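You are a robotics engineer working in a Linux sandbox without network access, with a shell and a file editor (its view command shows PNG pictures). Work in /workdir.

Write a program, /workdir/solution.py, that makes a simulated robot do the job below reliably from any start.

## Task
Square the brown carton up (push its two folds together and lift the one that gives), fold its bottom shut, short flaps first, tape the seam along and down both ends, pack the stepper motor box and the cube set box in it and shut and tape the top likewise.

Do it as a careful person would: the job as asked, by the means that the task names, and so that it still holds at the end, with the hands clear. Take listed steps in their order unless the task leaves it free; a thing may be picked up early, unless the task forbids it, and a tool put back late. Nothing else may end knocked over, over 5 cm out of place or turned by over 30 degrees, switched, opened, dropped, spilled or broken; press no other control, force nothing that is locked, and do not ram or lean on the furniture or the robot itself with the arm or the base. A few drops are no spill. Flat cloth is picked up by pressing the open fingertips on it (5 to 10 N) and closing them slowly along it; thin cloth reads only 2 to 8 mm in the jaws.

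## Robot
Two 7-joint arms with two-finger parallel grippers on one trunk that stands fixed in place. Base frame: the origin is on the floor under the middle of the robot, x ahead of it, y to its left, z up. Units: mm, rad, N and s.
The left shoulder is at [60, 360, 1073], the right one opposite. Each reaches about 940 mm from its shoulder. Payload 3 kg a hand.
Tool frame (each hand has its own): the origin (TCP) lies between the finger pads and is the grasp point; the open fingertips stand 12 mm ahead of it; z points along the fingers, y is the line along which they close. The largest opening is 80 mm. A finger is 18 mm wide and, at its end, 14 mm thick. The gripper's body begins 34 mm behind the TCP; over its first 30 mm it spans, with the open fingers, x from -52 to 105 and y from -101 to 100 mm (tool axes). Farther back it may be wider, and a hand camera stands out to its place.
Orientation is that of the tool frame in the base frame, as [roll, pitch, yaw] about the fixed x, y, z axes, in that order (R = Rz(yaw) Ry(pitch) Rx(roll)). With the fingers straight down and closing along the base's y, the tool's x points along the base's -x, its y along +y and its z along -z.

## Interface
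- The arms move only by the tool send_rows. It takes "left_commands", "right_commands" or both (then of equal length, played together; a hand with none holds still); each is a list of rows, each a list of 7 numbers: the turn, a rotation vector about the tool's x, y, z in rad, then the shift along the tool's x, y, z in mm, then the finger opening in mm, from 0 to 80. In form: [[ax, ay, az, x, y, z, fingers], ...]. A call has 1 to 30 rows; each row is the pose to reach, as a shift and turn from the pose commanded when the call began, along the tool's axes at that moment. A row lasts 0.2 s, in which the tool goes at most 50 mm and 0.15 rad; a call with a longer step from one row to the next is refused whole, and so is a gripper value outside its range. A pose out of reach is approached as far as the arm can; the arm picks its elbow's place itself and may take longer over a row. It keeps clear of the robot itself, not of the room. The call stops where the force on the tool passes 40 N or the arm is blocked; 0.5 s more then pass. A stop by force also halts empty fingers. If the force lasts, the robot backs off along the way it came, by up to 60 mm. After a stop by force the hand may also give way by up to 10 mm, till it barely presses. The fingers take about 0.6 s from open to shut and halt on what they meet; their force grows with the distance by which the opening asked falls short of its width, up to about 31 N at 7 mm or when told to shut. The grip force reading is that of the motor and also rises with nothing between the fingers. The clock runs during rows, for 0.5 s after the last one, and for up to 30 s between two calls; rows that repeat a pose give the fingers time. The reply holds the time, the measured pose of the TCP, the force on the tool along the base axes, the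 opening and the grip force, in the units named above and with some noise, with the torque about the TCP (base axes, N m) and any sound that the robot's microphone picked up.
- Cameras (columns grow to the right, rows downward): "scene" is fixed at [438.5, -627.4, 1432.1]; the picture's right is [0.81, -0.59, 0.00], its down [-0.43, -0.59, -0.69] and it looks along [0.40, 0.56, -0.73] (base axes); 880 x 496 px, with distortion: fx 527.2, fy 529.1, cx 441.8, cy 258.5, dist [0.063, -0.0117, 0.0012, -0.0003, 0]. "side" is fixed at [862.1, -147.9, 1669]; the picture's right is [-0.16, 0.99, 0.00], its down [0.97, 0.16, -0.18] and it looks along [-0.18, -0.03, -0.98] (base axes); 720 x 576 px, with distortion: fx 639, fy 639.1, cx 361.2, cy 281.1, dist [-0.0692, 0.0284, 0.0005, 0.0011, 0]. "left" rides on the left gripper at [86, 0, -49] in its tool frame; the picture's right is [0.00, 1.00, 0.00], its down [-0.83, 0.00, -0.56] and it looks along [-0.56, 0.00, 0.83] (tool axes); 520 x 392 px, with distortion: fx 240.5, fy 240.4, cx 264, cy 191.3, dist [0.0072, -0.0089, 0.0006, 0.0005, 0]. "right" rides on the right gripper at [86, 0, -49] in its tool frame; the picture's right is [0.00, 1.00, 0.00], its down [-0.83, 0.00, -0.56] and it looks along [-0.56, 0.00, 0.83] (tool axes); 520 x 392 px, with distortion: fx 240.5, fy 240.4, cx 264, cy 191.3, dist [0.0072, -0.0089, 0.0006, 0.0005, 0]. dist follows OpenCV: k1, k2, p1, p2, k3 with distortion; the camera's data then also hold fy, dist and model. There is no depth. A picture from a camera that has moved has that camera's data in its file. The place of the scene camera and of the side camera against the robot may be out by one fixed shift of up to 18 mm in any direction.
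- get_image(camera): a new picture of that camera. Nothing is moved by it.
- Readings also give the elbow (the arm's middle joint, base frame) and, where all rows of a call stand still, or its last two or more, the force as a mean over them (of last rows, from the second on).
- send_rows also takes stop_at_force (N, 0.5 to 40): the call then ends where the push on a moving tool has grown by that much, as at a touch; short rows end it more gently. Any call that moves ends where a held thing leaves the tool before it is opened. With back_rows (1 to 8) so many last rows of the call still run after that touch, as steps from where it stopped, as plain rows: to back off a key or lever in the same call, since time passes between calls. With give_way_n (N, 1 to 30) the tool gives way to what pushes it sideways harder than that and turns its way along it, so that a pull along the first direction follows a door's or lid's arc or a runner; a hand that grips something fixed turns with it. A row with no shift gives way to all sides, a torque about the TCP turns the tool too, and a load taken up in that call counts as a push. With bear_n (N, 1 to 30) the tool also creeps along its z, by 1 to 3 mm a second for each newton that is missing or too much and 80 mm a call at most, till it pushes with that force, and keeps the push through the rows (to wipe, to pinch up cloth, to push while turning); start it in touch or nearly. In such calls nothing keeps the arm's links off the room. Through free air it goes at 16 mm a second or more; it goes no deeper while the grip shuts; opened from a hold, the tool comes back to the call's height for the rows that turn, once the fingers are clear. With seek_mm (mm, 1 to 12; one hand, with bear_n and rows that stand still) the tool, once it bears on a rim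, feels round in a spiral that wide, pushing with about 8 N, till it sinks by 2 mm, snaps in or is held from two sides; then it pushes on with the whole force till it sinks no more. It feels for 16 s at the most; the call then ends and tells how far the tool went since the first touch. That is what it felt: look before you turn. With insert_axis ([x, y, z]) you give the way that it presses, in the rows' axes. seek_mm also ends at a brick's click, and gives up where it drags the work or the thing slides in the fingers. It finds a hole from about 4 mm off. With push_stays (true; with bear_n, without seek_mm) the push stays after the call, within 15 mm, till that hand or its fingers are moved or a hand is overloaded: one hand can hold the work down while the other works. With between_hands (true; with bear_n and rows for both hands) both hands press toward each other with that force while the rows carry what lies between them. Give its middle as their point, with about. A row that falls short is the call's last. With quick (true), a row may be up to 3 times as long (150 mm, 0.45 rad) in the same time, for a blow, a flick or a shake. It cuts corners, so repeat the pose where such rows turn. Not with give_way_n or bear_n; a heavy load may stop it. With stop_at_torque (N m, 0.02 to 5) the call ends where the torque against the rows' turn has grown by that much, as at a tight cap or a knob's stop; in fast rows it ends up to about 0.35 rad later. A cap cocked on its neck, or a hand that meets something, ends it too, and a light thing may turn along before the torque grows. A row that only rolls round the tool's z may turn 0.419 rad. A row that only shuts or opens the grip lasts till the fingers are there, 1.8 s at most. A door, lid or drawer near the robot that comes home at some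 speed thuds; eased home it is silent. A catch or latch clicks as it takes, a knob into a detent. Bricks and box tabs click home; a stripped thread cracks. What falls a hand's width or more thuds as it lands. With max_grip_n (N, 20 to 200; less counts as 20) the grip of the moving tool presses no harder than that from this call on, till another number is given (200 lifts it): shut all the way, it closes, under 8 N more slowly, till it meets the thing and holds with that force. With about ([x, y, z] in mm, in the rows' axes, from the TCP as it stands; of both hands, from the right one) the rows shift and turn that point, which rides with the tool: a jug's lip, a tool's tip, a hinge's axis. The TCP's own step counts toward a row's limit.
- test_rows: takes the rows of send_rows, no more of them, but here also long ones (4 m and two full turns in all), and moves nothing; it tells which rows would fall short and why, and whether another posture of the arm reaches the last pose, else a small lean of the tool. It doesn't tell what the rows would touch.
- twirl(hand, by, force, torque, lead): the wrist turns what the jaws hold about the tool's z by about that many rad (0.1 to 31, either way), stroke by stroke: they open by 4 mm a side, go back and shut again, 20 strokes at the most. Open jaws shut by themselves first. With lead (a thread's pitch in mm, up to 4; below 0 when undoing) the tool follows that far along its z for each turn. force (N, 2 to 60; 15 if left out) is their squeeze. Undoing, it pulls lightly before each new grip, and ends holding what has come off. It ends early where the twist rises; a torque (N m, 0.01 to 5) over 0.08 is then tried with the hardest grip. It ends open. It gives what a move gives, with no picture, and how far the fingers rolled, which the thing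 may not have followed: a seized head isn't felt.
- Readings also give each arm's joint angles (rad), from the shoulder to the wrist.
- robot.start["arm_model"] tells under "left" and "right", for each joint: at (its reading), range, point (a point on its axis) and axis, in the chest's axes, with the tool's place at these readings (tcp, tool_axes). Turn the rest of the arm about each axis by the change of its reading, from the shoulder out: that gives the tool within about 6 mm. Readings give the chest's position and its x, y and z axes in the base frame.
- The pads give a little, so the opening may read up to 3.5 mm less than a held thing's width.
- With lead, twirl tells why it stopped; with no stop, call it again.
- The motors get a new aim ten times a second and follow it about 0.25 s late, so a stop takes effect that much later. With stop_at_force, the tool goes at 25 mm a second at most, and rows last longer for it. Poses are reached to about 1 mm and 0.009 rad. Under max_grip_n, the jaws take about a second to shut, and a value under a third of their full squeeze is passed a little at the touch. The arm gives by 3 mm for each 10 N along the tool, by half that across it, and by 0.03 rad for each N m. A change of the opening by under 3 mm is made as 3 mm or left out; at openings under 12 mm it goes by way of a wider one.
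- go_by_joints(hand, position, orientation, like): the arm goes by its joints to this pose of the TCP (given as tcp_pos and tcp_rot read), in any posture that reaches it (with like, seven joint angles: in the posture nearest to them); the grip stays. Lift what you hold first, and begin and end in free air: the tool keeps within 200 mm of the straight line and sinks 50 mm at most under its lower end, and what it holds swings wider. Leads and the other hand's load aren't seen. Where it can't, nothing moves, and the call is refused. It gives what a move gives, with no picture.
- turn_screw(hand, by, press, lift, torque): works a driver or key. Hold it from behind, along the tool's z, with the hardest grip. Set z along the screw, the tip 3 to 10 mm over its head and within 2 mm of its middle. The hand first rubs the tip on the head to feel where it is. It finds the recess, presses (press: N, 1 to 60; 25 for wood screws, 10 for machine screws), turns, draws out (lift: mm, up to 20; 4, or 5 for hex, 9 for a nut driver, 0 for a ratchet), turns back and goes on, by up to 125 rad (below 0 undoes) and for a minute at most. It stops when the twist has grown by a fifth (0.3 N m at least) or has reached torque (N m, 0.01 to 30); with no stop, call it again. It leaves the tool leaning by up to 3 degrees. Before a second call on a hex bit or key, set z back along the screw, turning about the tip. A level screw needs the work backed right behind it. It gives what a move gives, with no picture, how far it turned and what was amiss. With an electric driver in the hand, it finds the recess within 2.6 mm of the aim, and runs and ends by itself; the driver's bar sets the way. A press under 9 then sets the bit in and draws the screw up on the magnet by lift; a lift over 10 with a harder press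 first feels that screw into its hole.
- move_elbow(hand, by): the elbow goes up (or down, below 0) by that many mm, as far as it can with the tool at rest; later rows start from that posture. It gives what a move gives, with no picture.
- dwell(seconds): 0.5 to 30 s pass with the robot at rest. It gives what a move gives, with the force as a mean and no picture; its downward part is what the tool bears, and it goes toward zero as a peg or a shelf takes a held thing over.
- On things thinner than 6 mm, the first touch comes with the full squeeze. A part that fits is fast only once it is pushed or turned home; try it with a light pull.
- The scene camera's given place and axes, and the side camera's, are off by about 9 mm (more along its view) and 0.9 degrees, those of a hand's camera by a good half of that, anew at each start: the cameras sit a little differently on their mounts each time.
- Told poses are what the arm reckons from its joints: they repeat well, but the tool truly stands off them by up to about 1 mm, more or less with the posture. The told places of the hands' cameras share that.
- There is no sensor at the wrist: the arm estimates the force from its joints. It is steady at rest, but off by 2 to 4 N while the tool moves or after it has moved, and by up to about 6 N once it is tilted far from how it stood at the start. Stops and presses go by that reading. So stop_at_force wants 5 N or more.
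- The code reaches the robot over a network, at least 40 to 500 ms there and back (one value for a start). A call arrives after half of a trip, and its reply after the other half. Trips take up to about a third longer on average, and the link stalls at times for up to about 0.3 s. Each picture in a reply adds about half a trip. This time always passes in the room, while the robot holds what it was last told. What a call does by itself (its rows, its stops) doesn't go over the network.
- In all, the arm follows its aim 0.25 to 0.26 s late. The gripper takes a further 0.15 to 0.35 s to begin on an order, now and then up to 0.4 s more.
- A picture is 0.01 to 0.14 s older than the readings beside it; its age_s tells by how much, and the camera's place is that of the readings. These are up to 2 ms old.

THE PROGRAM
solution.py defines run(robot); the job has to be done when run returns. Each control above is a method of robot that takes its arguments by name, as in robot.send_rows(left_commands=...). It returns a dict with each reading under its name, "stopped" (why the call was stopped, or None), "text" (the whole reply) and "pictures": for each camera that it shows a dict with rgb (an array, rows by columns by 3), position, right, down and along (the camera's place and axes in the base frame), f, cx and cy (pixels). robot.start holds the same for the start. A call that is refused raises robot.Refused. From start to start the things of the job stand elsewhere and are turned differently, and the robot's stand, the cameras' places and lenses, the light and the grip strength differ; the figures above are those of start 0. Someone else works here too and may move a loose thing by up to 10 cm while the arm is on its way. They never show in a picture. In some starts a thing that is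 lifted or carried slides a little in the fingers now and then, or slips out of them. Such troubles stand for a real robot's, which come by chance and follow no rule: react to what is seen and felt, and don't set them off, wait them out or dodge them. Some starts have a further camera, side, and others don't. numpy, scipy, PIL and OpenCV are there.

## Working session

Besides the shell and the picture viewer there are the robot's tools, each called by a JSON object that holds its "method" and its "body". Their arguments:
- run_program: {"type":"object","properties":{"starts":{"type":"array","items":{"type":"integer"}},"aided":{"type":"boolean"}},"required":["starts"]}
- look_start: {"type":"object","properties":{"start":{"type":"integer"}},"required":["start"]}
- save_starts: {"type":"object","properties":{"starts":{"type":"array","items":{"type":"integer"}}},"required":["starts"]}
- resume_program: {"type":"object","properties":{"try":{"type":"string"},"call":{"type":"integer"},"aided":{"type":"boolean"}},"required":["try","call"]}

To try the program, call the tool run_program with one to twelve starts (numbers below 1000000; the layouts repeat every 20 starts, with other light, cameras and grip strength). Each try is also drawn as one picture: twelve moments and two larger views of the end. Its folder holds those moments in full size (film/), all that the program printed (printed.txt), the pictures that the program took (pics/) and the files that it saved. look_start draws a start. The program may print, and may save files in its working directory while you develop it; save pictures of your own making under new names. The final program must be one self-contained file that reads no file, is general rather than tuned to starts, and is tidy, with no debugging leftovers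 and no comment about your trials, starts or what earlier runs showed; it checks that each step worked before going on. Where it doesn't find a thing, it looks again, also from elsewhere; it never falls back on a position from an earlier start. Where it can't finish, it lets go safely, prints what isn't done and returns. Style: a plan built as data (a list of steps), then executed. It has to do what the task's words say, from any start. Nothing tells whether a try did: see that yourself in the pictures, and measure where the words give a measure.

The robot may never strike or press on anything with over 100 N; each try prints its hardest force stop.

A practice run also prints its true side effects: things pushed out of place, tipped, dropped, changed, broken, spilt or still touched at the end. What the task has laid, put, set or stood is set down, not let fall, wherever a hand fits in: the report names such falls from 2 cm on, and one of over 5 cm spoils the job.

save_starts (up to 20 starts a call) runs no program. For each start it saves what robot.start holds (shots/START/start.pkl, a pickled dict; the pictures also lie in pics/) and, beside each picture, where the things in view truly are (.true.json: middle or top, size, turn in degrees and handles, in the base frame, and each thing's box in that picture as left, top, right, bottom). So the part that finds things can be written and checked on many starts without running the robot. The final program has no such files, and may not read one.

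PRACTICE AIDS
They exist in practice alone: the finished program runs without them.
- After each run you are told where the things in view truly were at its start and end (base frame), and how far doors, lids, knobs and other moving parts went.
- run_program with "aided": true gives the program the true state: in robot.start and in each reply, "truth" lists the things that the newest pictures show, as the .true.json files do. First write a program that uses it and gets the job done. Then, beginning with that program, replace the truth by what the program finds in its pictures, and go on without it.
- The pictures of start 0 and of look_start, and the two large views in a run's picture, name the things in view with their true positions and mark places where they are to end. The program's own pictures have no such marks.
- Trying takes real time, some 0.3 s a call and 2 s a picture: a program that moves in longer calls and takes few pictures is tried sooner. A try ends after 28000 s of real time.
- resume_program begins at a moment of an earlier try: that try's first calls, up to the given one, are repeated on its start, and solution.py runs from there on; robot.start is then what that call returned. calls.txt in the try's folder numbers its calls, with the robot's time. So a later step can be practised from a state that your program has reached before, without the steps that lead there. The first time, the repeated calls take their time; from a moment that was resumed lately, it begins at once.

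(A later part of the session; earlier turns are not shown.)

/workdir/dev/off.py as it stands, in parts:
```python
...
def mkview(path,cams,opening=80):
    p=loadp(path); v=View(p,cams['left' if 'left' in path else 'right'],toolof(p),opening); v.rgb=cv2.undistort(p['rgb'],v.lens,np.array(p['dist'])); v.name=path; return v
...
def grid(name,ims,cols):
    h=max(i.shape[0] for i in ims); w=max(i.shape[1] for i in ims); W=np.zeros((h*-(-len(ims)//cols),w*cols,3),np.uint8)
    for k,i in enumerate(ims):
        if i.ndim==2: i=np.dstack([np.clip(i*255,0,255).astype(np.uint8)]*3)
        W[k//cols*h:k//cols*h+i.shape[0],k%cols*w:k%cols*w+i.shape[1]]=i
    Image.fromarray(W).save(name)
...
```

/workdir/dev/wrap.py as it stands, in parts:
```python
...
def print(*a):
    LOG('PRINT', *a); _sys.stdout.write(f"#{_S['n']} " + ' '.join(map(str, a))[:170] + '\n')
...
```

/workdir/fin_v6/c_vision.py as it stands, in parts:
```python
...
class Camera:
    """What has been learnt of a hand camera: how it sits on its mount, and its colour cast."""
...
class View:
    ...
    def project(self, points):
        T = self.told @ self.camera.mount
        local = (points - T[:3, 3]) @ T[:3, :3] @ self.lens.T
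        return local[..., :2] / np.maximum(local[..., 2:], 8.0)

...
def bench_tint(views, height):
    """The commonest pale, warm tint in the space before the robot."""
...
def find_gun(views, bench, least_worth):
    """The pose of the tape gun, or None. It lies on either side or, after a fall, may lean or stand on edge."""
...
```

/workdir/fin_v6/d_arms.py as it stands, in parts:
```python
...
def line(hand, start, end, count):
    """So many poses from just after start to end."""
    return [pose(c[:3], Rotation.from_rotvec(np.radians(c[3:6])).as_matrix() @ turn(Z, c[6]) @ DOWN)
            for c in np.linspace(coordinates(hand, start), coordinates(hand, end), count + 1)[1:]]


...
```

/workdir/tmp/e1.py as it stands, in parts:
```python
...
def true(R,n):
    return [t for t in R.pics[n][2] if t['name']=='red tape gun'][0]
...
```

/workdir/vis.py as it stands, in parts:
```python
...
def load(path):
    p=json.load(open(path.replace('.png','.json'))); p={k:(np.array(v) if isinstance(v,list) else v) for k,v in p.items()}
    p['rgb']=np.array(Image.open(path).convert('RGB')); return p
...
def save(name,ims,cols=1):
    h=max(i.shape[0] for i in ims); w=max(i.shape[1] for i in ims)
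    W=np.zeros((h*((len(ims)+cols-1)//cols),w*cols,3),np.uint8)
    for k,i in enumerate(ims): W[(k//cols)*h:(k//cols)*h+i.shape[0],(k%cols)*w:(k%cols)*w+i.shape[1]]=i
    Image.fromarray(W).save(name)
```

View /workdir/tmp/m.png

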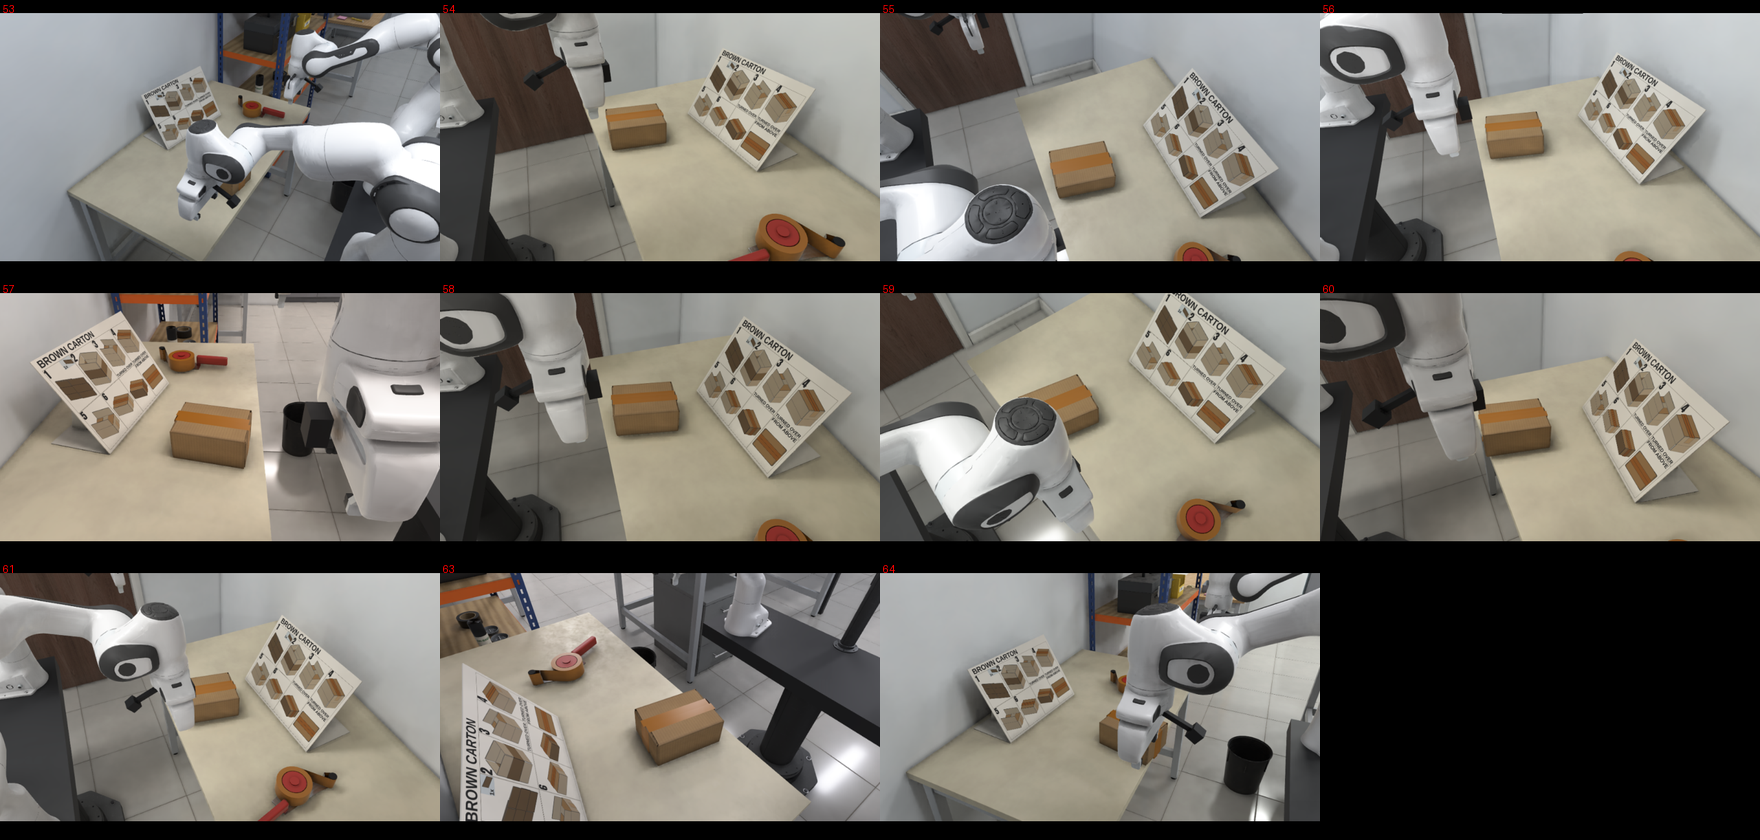

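```bash
cd /workdir && python - <<'E'
import glob,re,json,os
from PIL import Image, ImageDraw
S=[53,54,55,56,57,58,59,60,61,63,64]
for s in S:
    fs=sorted(glob.glob(f'runs/052_start{s}/pics/*.png'),key=lambda f:int(os.path.basename(f).split('_')[0]))
    print(s,len(fs),[os.path.basename(f)[:-4] for f in fs[-12:]])
E
```

```text
53 115 ['507_left', '511_right', '515_right', '518_right', '520_right', '533_right', '543_right', '556_right', '559_right', '570_right', '576_left', '577_right']
54 110 ['493_left', '497_right', '501_right', '504_right', '506_right', '518_right', '528_right', '541_right', '544_right', '555_right', '561_left', '562_right']
55 111 ['484_left', '488_right', '492_right', '496_right', '498_right', '508_right', '519_right', '531_right', '534_right', '546_right', '552_left', '553_right']
56 109 ['473_left', '477_right', '481_right', '484_right', '486_right', '495_right', '507_right', '521_right', '524_right', '535_right', '541_left', '542_right']
57 120 ['533_left', '537_right', '541_right', '545_right', '547_right', '557_right', '569_right', '581_right', '584_right', '596_right', '602_left', '603_right']
58 109 ['473_left', '477_right', '481_right', '485_right', '487_right', '497_right', '509_right', '521_right', '524_right', '536_right', '542_left', '543_right']
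59 104 ['459_left', '464_right', '468_right', '471_right', '473_right', '482_right', '494_right', '507_right', '511_right', '522_right', '528_left', '529_right']
60 112 ['487_left', '491_right', '495_right', '499_right', '501_right', '511_right', '523_right', '536_right', '539_right', '551_right', '557_left', '558_right']
61 109 ['471_left', '475_right', '479_right', '483_right', '485_right', '498_right', '509_right', '521_right', '524_right', '536_right', '542_left', '543_right']
63 108 ['467_left', '471_right', '475_right', '479_right', '481_right', '494_right', '505_right', '517_right', '520_right', '532_right', '538_left', '539_right']
64 105 ['462_left', '466_right', '470_right', '474_right', '476_right', '489_right', '500_right', '512_right', '515_right', '527_right', '533_left', '534_right']
```

View /workdir/tmp/m2.png

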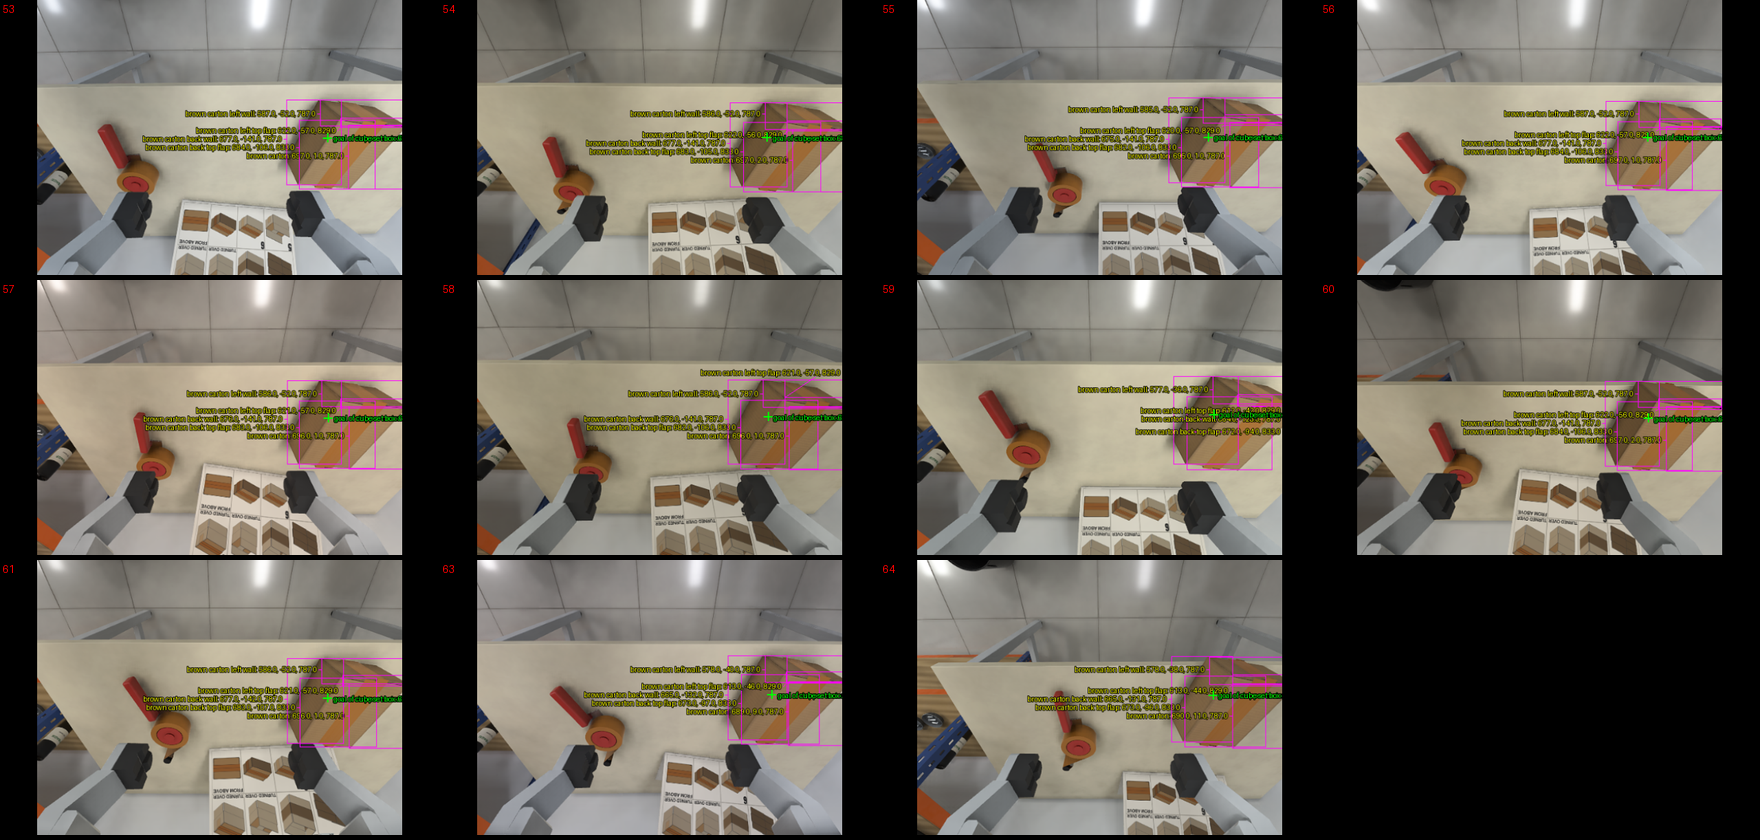

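```bash
cd /workdir && python - <<'E'
import glob,re,json,os
from PIL import Image, ImageDraw
S=[53,54,55,56,57,58,59,60,61,63,64]
W,H=220,200
m=Image.new('RGB',(W*8,H*6))
for i,s in enumerate(S):
    fs=sorted(glob.glob(f'runs/052_start{s}/pics/*.png'),key=lambda f:int(os.path.basename(f).split('_')[0]))
    kinds=''.join(os.path.basename(f).split('_')[1][0] for f in fs)
    runs=[mm.end() for mm in re.finditer('r{7,}',kinds)]
    pairs=[fs[k:k+2] for k in runs]
    print(s,[[os.path.basename(f) for f in p] for p in pairs])
    for j,f in enumerate(pairs[0]+pairs[-1]):
        im=Image.open(f).convert('RGB').crop((150,80,370,280))
        ImageDraw.Draw(im).text((3,3),f'{s} '+('bottom','top')[j//2],fill=(255,0,0))
        m.paste(im,((i%2*4+j)*W,i//2*H))
m.save('tmp/m.png')
E
```

```text
53 [['335_left.png', '336_right.png'], ['576_left.png', '577_right.png']]
54 [['321_left.png', '322_right.png'], ['561_left.png', '562_right.png']]
55 [['311_left.png', '312_right.png'], ['552_left.png', '553_right.png']]
56 [['302_left.png', '303_right.png'], ['541_left.png', '542_right.png']]
57 [['316_left.png', '317_right.png'], ['602_left.png', '603_right.png']]
58 [['300_left.png', '301_right.png'], ['542_left.png', '543_right.png']]
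59 [['302_left.png', '303_right.png'], ['528_left.png', '529_right.png']]
60 [['317_left.png', '318_right.png'], ['557_left.png', '558_right.png']]
61 [['299_left.png', '300_right.png'], ['542_left.png', '543_right.png']]
63 [['312_left.png', '313_right.png'], ['538_left.png', '539_right.png']]
64 [['305_left.png', '306_right.png'], ['533_left.png', '534_right.png']]
```

View /workdir/tmp/m.png

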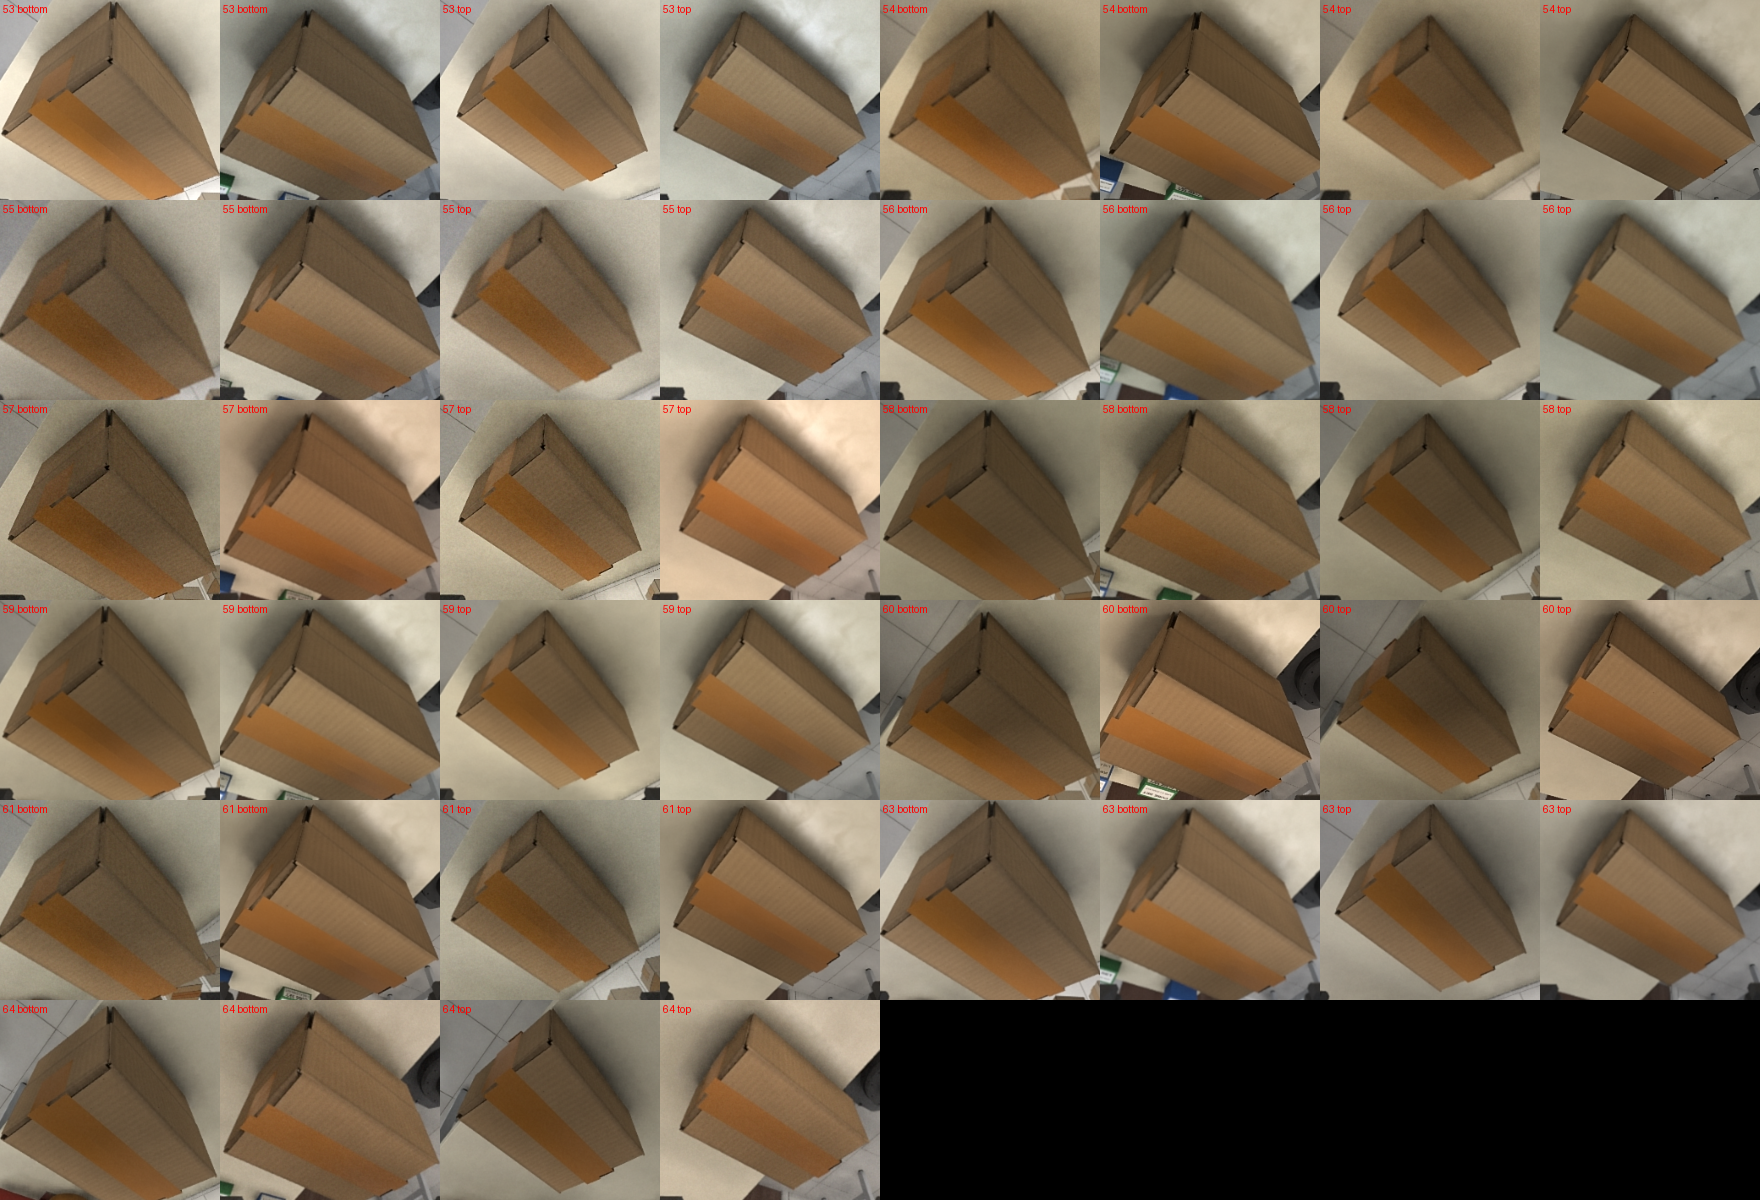

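```bash
cd /workdir && python - <<'E'
import glob,re,json,os,cv2,numpy as np
S=[53,54,55,56,57,58,59,60,61,63,64]
W,H=290,290
m=np.zeros((H*4,W*6,3),np.uint8)
for i,s in enumerate(S):
    fs=sorted(glob.glob(f'runs/052_start{s}/pics/*.png'),key=lambda f:int(os.path.basename(f).split('_')[0]))
    kinds=''.join(os.path.basename(f).split('_')[1][0] for f in fs)
    runs=[mm.end() for mm in re.finditer('r{7,}',kinds)]
    for j,f in enumerate([fs[runs[0]+1],fs[runs[-1]+1]]):
        im=cv2.imread(f)[90:235,140:285].astype(np.float32)
        im=np.clip(im*(150/np.median(im[60:110,30:90,2])),0,255).astype(np.uint8)
        im=cv2.resize(im,(W,H),interpolation=cv2.INTER_CUBIC)
        cv2.putText(im,f'{s} '+('bottom','top')[j],(3,14),0,0.5,(0,0,255))
        k=2*i+j; m[k//6*H:k//6*H+H,k%6*W:k%6*W+W]=im
cv2.imwrite('tmp/m.png',m)
E
```

```text
(no output)
```

View /workdir/tmp/m.png

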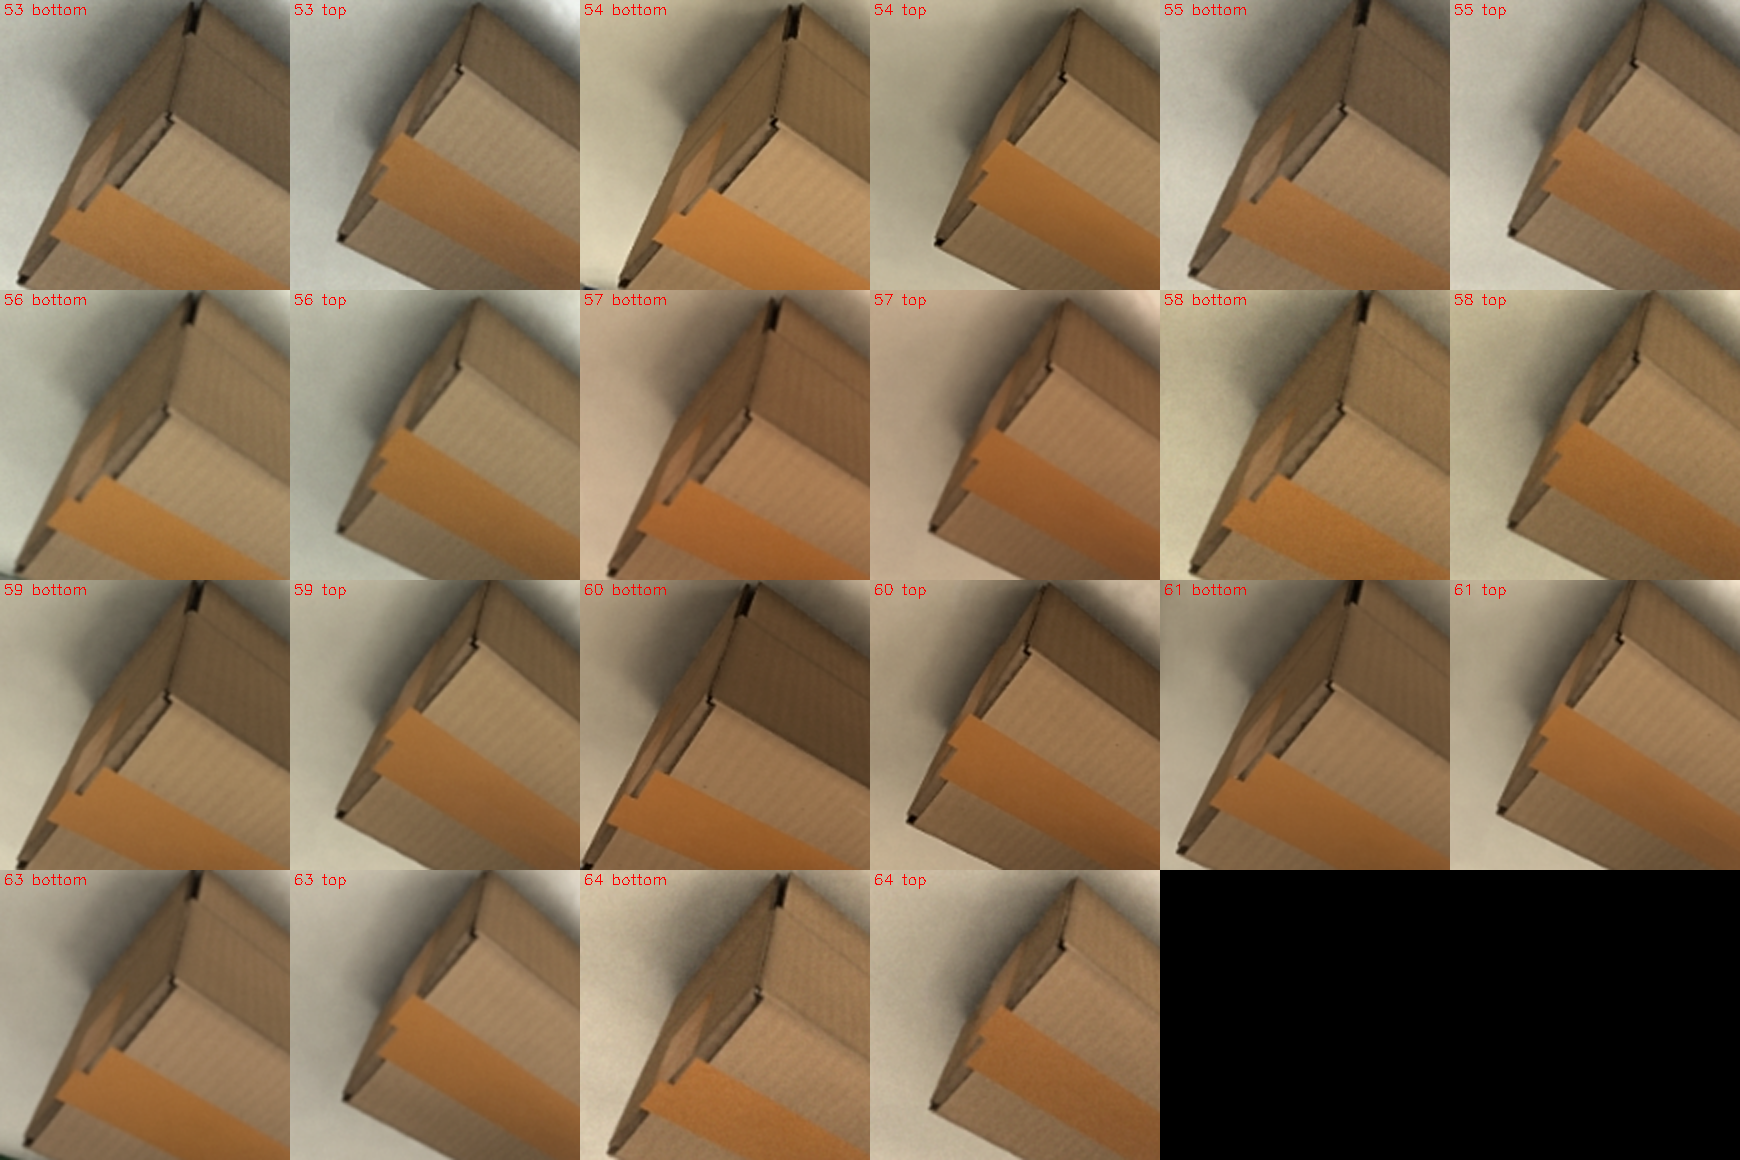

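```bash
cd /workdir
ls shots/2/pics runs/052_start62/pics | tr '\n' ' '; python - <<'E'
import json,glob
for f in glob.glob('/workdir/shots/2/pics/*.true.json'):
    d=json.load(open(f))
    for t in (d if isinstance(d,list) else d.get('things',d)):
        if 'gun' in json.dumps(t) or 'leaflet' in json.dumps(t): print(f[-22:],t)
E
cat dev/off.py | head -60
```

```text
runs/052_start62/pics: 000_left.json 000_left.png 000_right.json 000_right.png 000_scene.json 000_scene.png 000_side.json 000_side.png 003_left.json 003_left.png 004_right.json 004_right.png 011_left.json 011_left.png 012_right.json 012_right.png 019_left.json 019_left.png 020_right.json 020_right.png 027_left.json 027_left.png 028_right.json 028_right.png  shots/2/pics: 000_left.json 000_left.png 000_left.true.json 000_right.json 000_right.png 000_right.true.json 000_scene.json 000_scene.png 000_scene.true.json 000_side.json 000_side.png 000_side.true.json ics/000_side.true.json {'name': 'carton leaflet', 'centre': [772.0, 395.0, 873.0], 'size': [420.0, 193.0, 265.0], 'yaw': 1.0, 'tilt': 0, 'foot_top_z': [740.0, 1005.0], 'box': [294, -17, 570, 165]}
cs/000_scene.true.json {'name': 'carton leaflet', 'centre': [772.0, 395.0, 873.0], 'size': [420.0, 193.0, 265.0], 'yaw': 1.0, 'tilt': 0, 'foot_top_z': [740.0, 1005.0], 'box': [132, 10, 367, 339]}
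cs/000_right.true.json {'name': 'carton leaflet', 'centre': [772.0, 395.0, 873.0], 'size': [420.0, 193.0, 265.0], 'yaw': 1.0, 'tilt': 0, 'foot_top_z': [740.0, 1005.0], 'box': [496, 213, 537, 290]}
ics/000_left.true.json {'name': 'carton leaflet', 'centre': [772.0, 395.0, 873.0], 'size': [420.0, 193.0, 265.0], 'yaw': 1.0, 'tilt': 0, 'foot_top_z': [740.0, 1005.0], 'box': [283, 153, 536, 398]}
"""offline helpers on the final program's parts"""
import json,glob,pickle,time,sys
from PIL import Image
for f in sorted(glob.glob('/workdir/fin/[abc]_*.py')): exec(open(f).read())
np.set_printoptions(precision=2,suppress=True,linewidth=170)
def loadp(path):
    p=json.load(open(path.replace('.png','.json'))); p['rgb']=np.array(Image.open(path).convert('RGB')); return p
def toolof(p):
    R=np.column_stack([p['right'],p['down'],p['along']])@CAMERA_AXES.T; return pose(np.array(p['position'])-R@CAMERA_PLACE,R)
def mkview(path,cams,opening=80):
    p=loadp(path); v=View(p,cams['left' if 'left' in path else 'right'],toolof(p),opening); v.rgb=cv2.undistort(p['rgb'],v.lens,np.array(p['dist'])); v.name=path; return v
def draw(v,parts,col=(255,0,255),sc=2,img=None):
    im=cv2.resize(v.rgb,None,fx=sc,fy=sc,interpolation=cv2.INTER_CUBIC) if img is None else img
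    for part in parts:
        c=np.clip(v.project(part),-3000,3000); cv2.polylines(im,[cv2.convexHull(np.round(((c+.5)*sc-.5)*8).astype(np.int32))],True,col,1,cv2.LINE_AA,3)
    return im
def grid(name,ims,cols):
    h=max(i.shape[0] for i in ims); w=max(i.shape[1] for i in ims); W=np.zeros((h*-(-len(ims)//cols),w*cols,3),np.uint8)
    for k,i in enumerate(ims):
        if i.ndim==2: i=np.dstack([np.clip(i*255,0,255).astype(np.uint8)]*3)
        W[k//cols*h:k//cols*h+i.shape[0],k%cols*w:k%cols*w+i.shape[1]]=i
    Image.fromarray(W).save(name)
def unpack(v):
    if not isinstance(v,dict): return v
    k=v.get('_')
    if k is None: return {a:unpack(x) for a,x in v.items()}
    if k=='array': return np.array(v['v'])
    if k=='Camera': c=Camera(); vars(c).update(unpack(v['v'])); return c
    x=[unpack(y) for y in v['v']]
    return tuple(x) if k=='tuple' else x if k=='list' else globals()[k](*x)
class Run:
    def __init__(s,d):
        s.d=d=d if '/' in d else '/workdir/runs/'+d; s.log=json.load(open(d+'/log.json'))
        s.states={x['step']:unpack(x['state']) for x in s.log['states']}; s.cams=s.states[max(s.states)]['cameras']
        fs=[f for f in sorted(glob.glob(d+'/pics/*.png'),key=lambda f:int(f.split('/')[-1].split('_')[0]))]
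        fs=fs[-len(s.log['pics']):]; s.pics={p[0]:(f,p[2],p[3]) for f,p in zip(fs,s.log['pics'])}
        assert all(p[1] in f for f,p in zip(fs,s.log['pics']))
    def view(s,n): return mkview(s.pics[n][0],s.cams,s.pics[n][1])
```

```bash
cd /workdir && python - <<'E'
exec(open('dev/off.py').read())
cams={h:Camera() for h in ('left','right')}
vs=[mkview(f,cams) for f in sorted(glob.glob('runs/052_start62/pics/0[0-9][1-9]_[lr]*.png'))+['runs/052_start62/pics/020_right.png']]
for h,c in cams.items(): c.bench_tint=bench_tint([v for v in vs if v.camera is c],750)
# top view
xs=np.arange(300,1600,2.);ys=np.arange(600,-400,-2.)
g=np.stack(np.broadcast_arrays(xs[None],ys[:,None],769.),-1)
ims=[]
for v in vs[:2]:
    p=v.project(g).astype(np.float32)
    im=cv2.remap(v.rgb,p[...,0],p[...,1],cv2.INTER_LINEAR)
    for x in range(400,1600,200): cv2.line(im,(int((x-300)/2),0),(int((x-300)/2),12),(255,255,0)); cv2.putText(im,str(x),(int((x-300)/2)-15,25),0,.4,(255,255,0))
    for y in range(-200,600,200): cv2.putText(im,str(y),(0,int((600-y)/2)+4),0,.4,(255,255,0))
    for sy in (-360,360): cv2.circle(im,(int((60-300)/2),int((600-sy)/2)),450,(0,255,0))
    ims.append(im)
grid('tmp/m.png',[v.rgb for v in vs[:2]]+ims,2)
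print(find_gun(vs[:2],740,0.3))
E
```

```text
[[   0.18   -0.98    0.   1211.18]
 [   0.98    0.18    0.    119.03]
 [  -0.      0.      1.    769.  ]
 [   0.      0.      0.      1.  ]]
```

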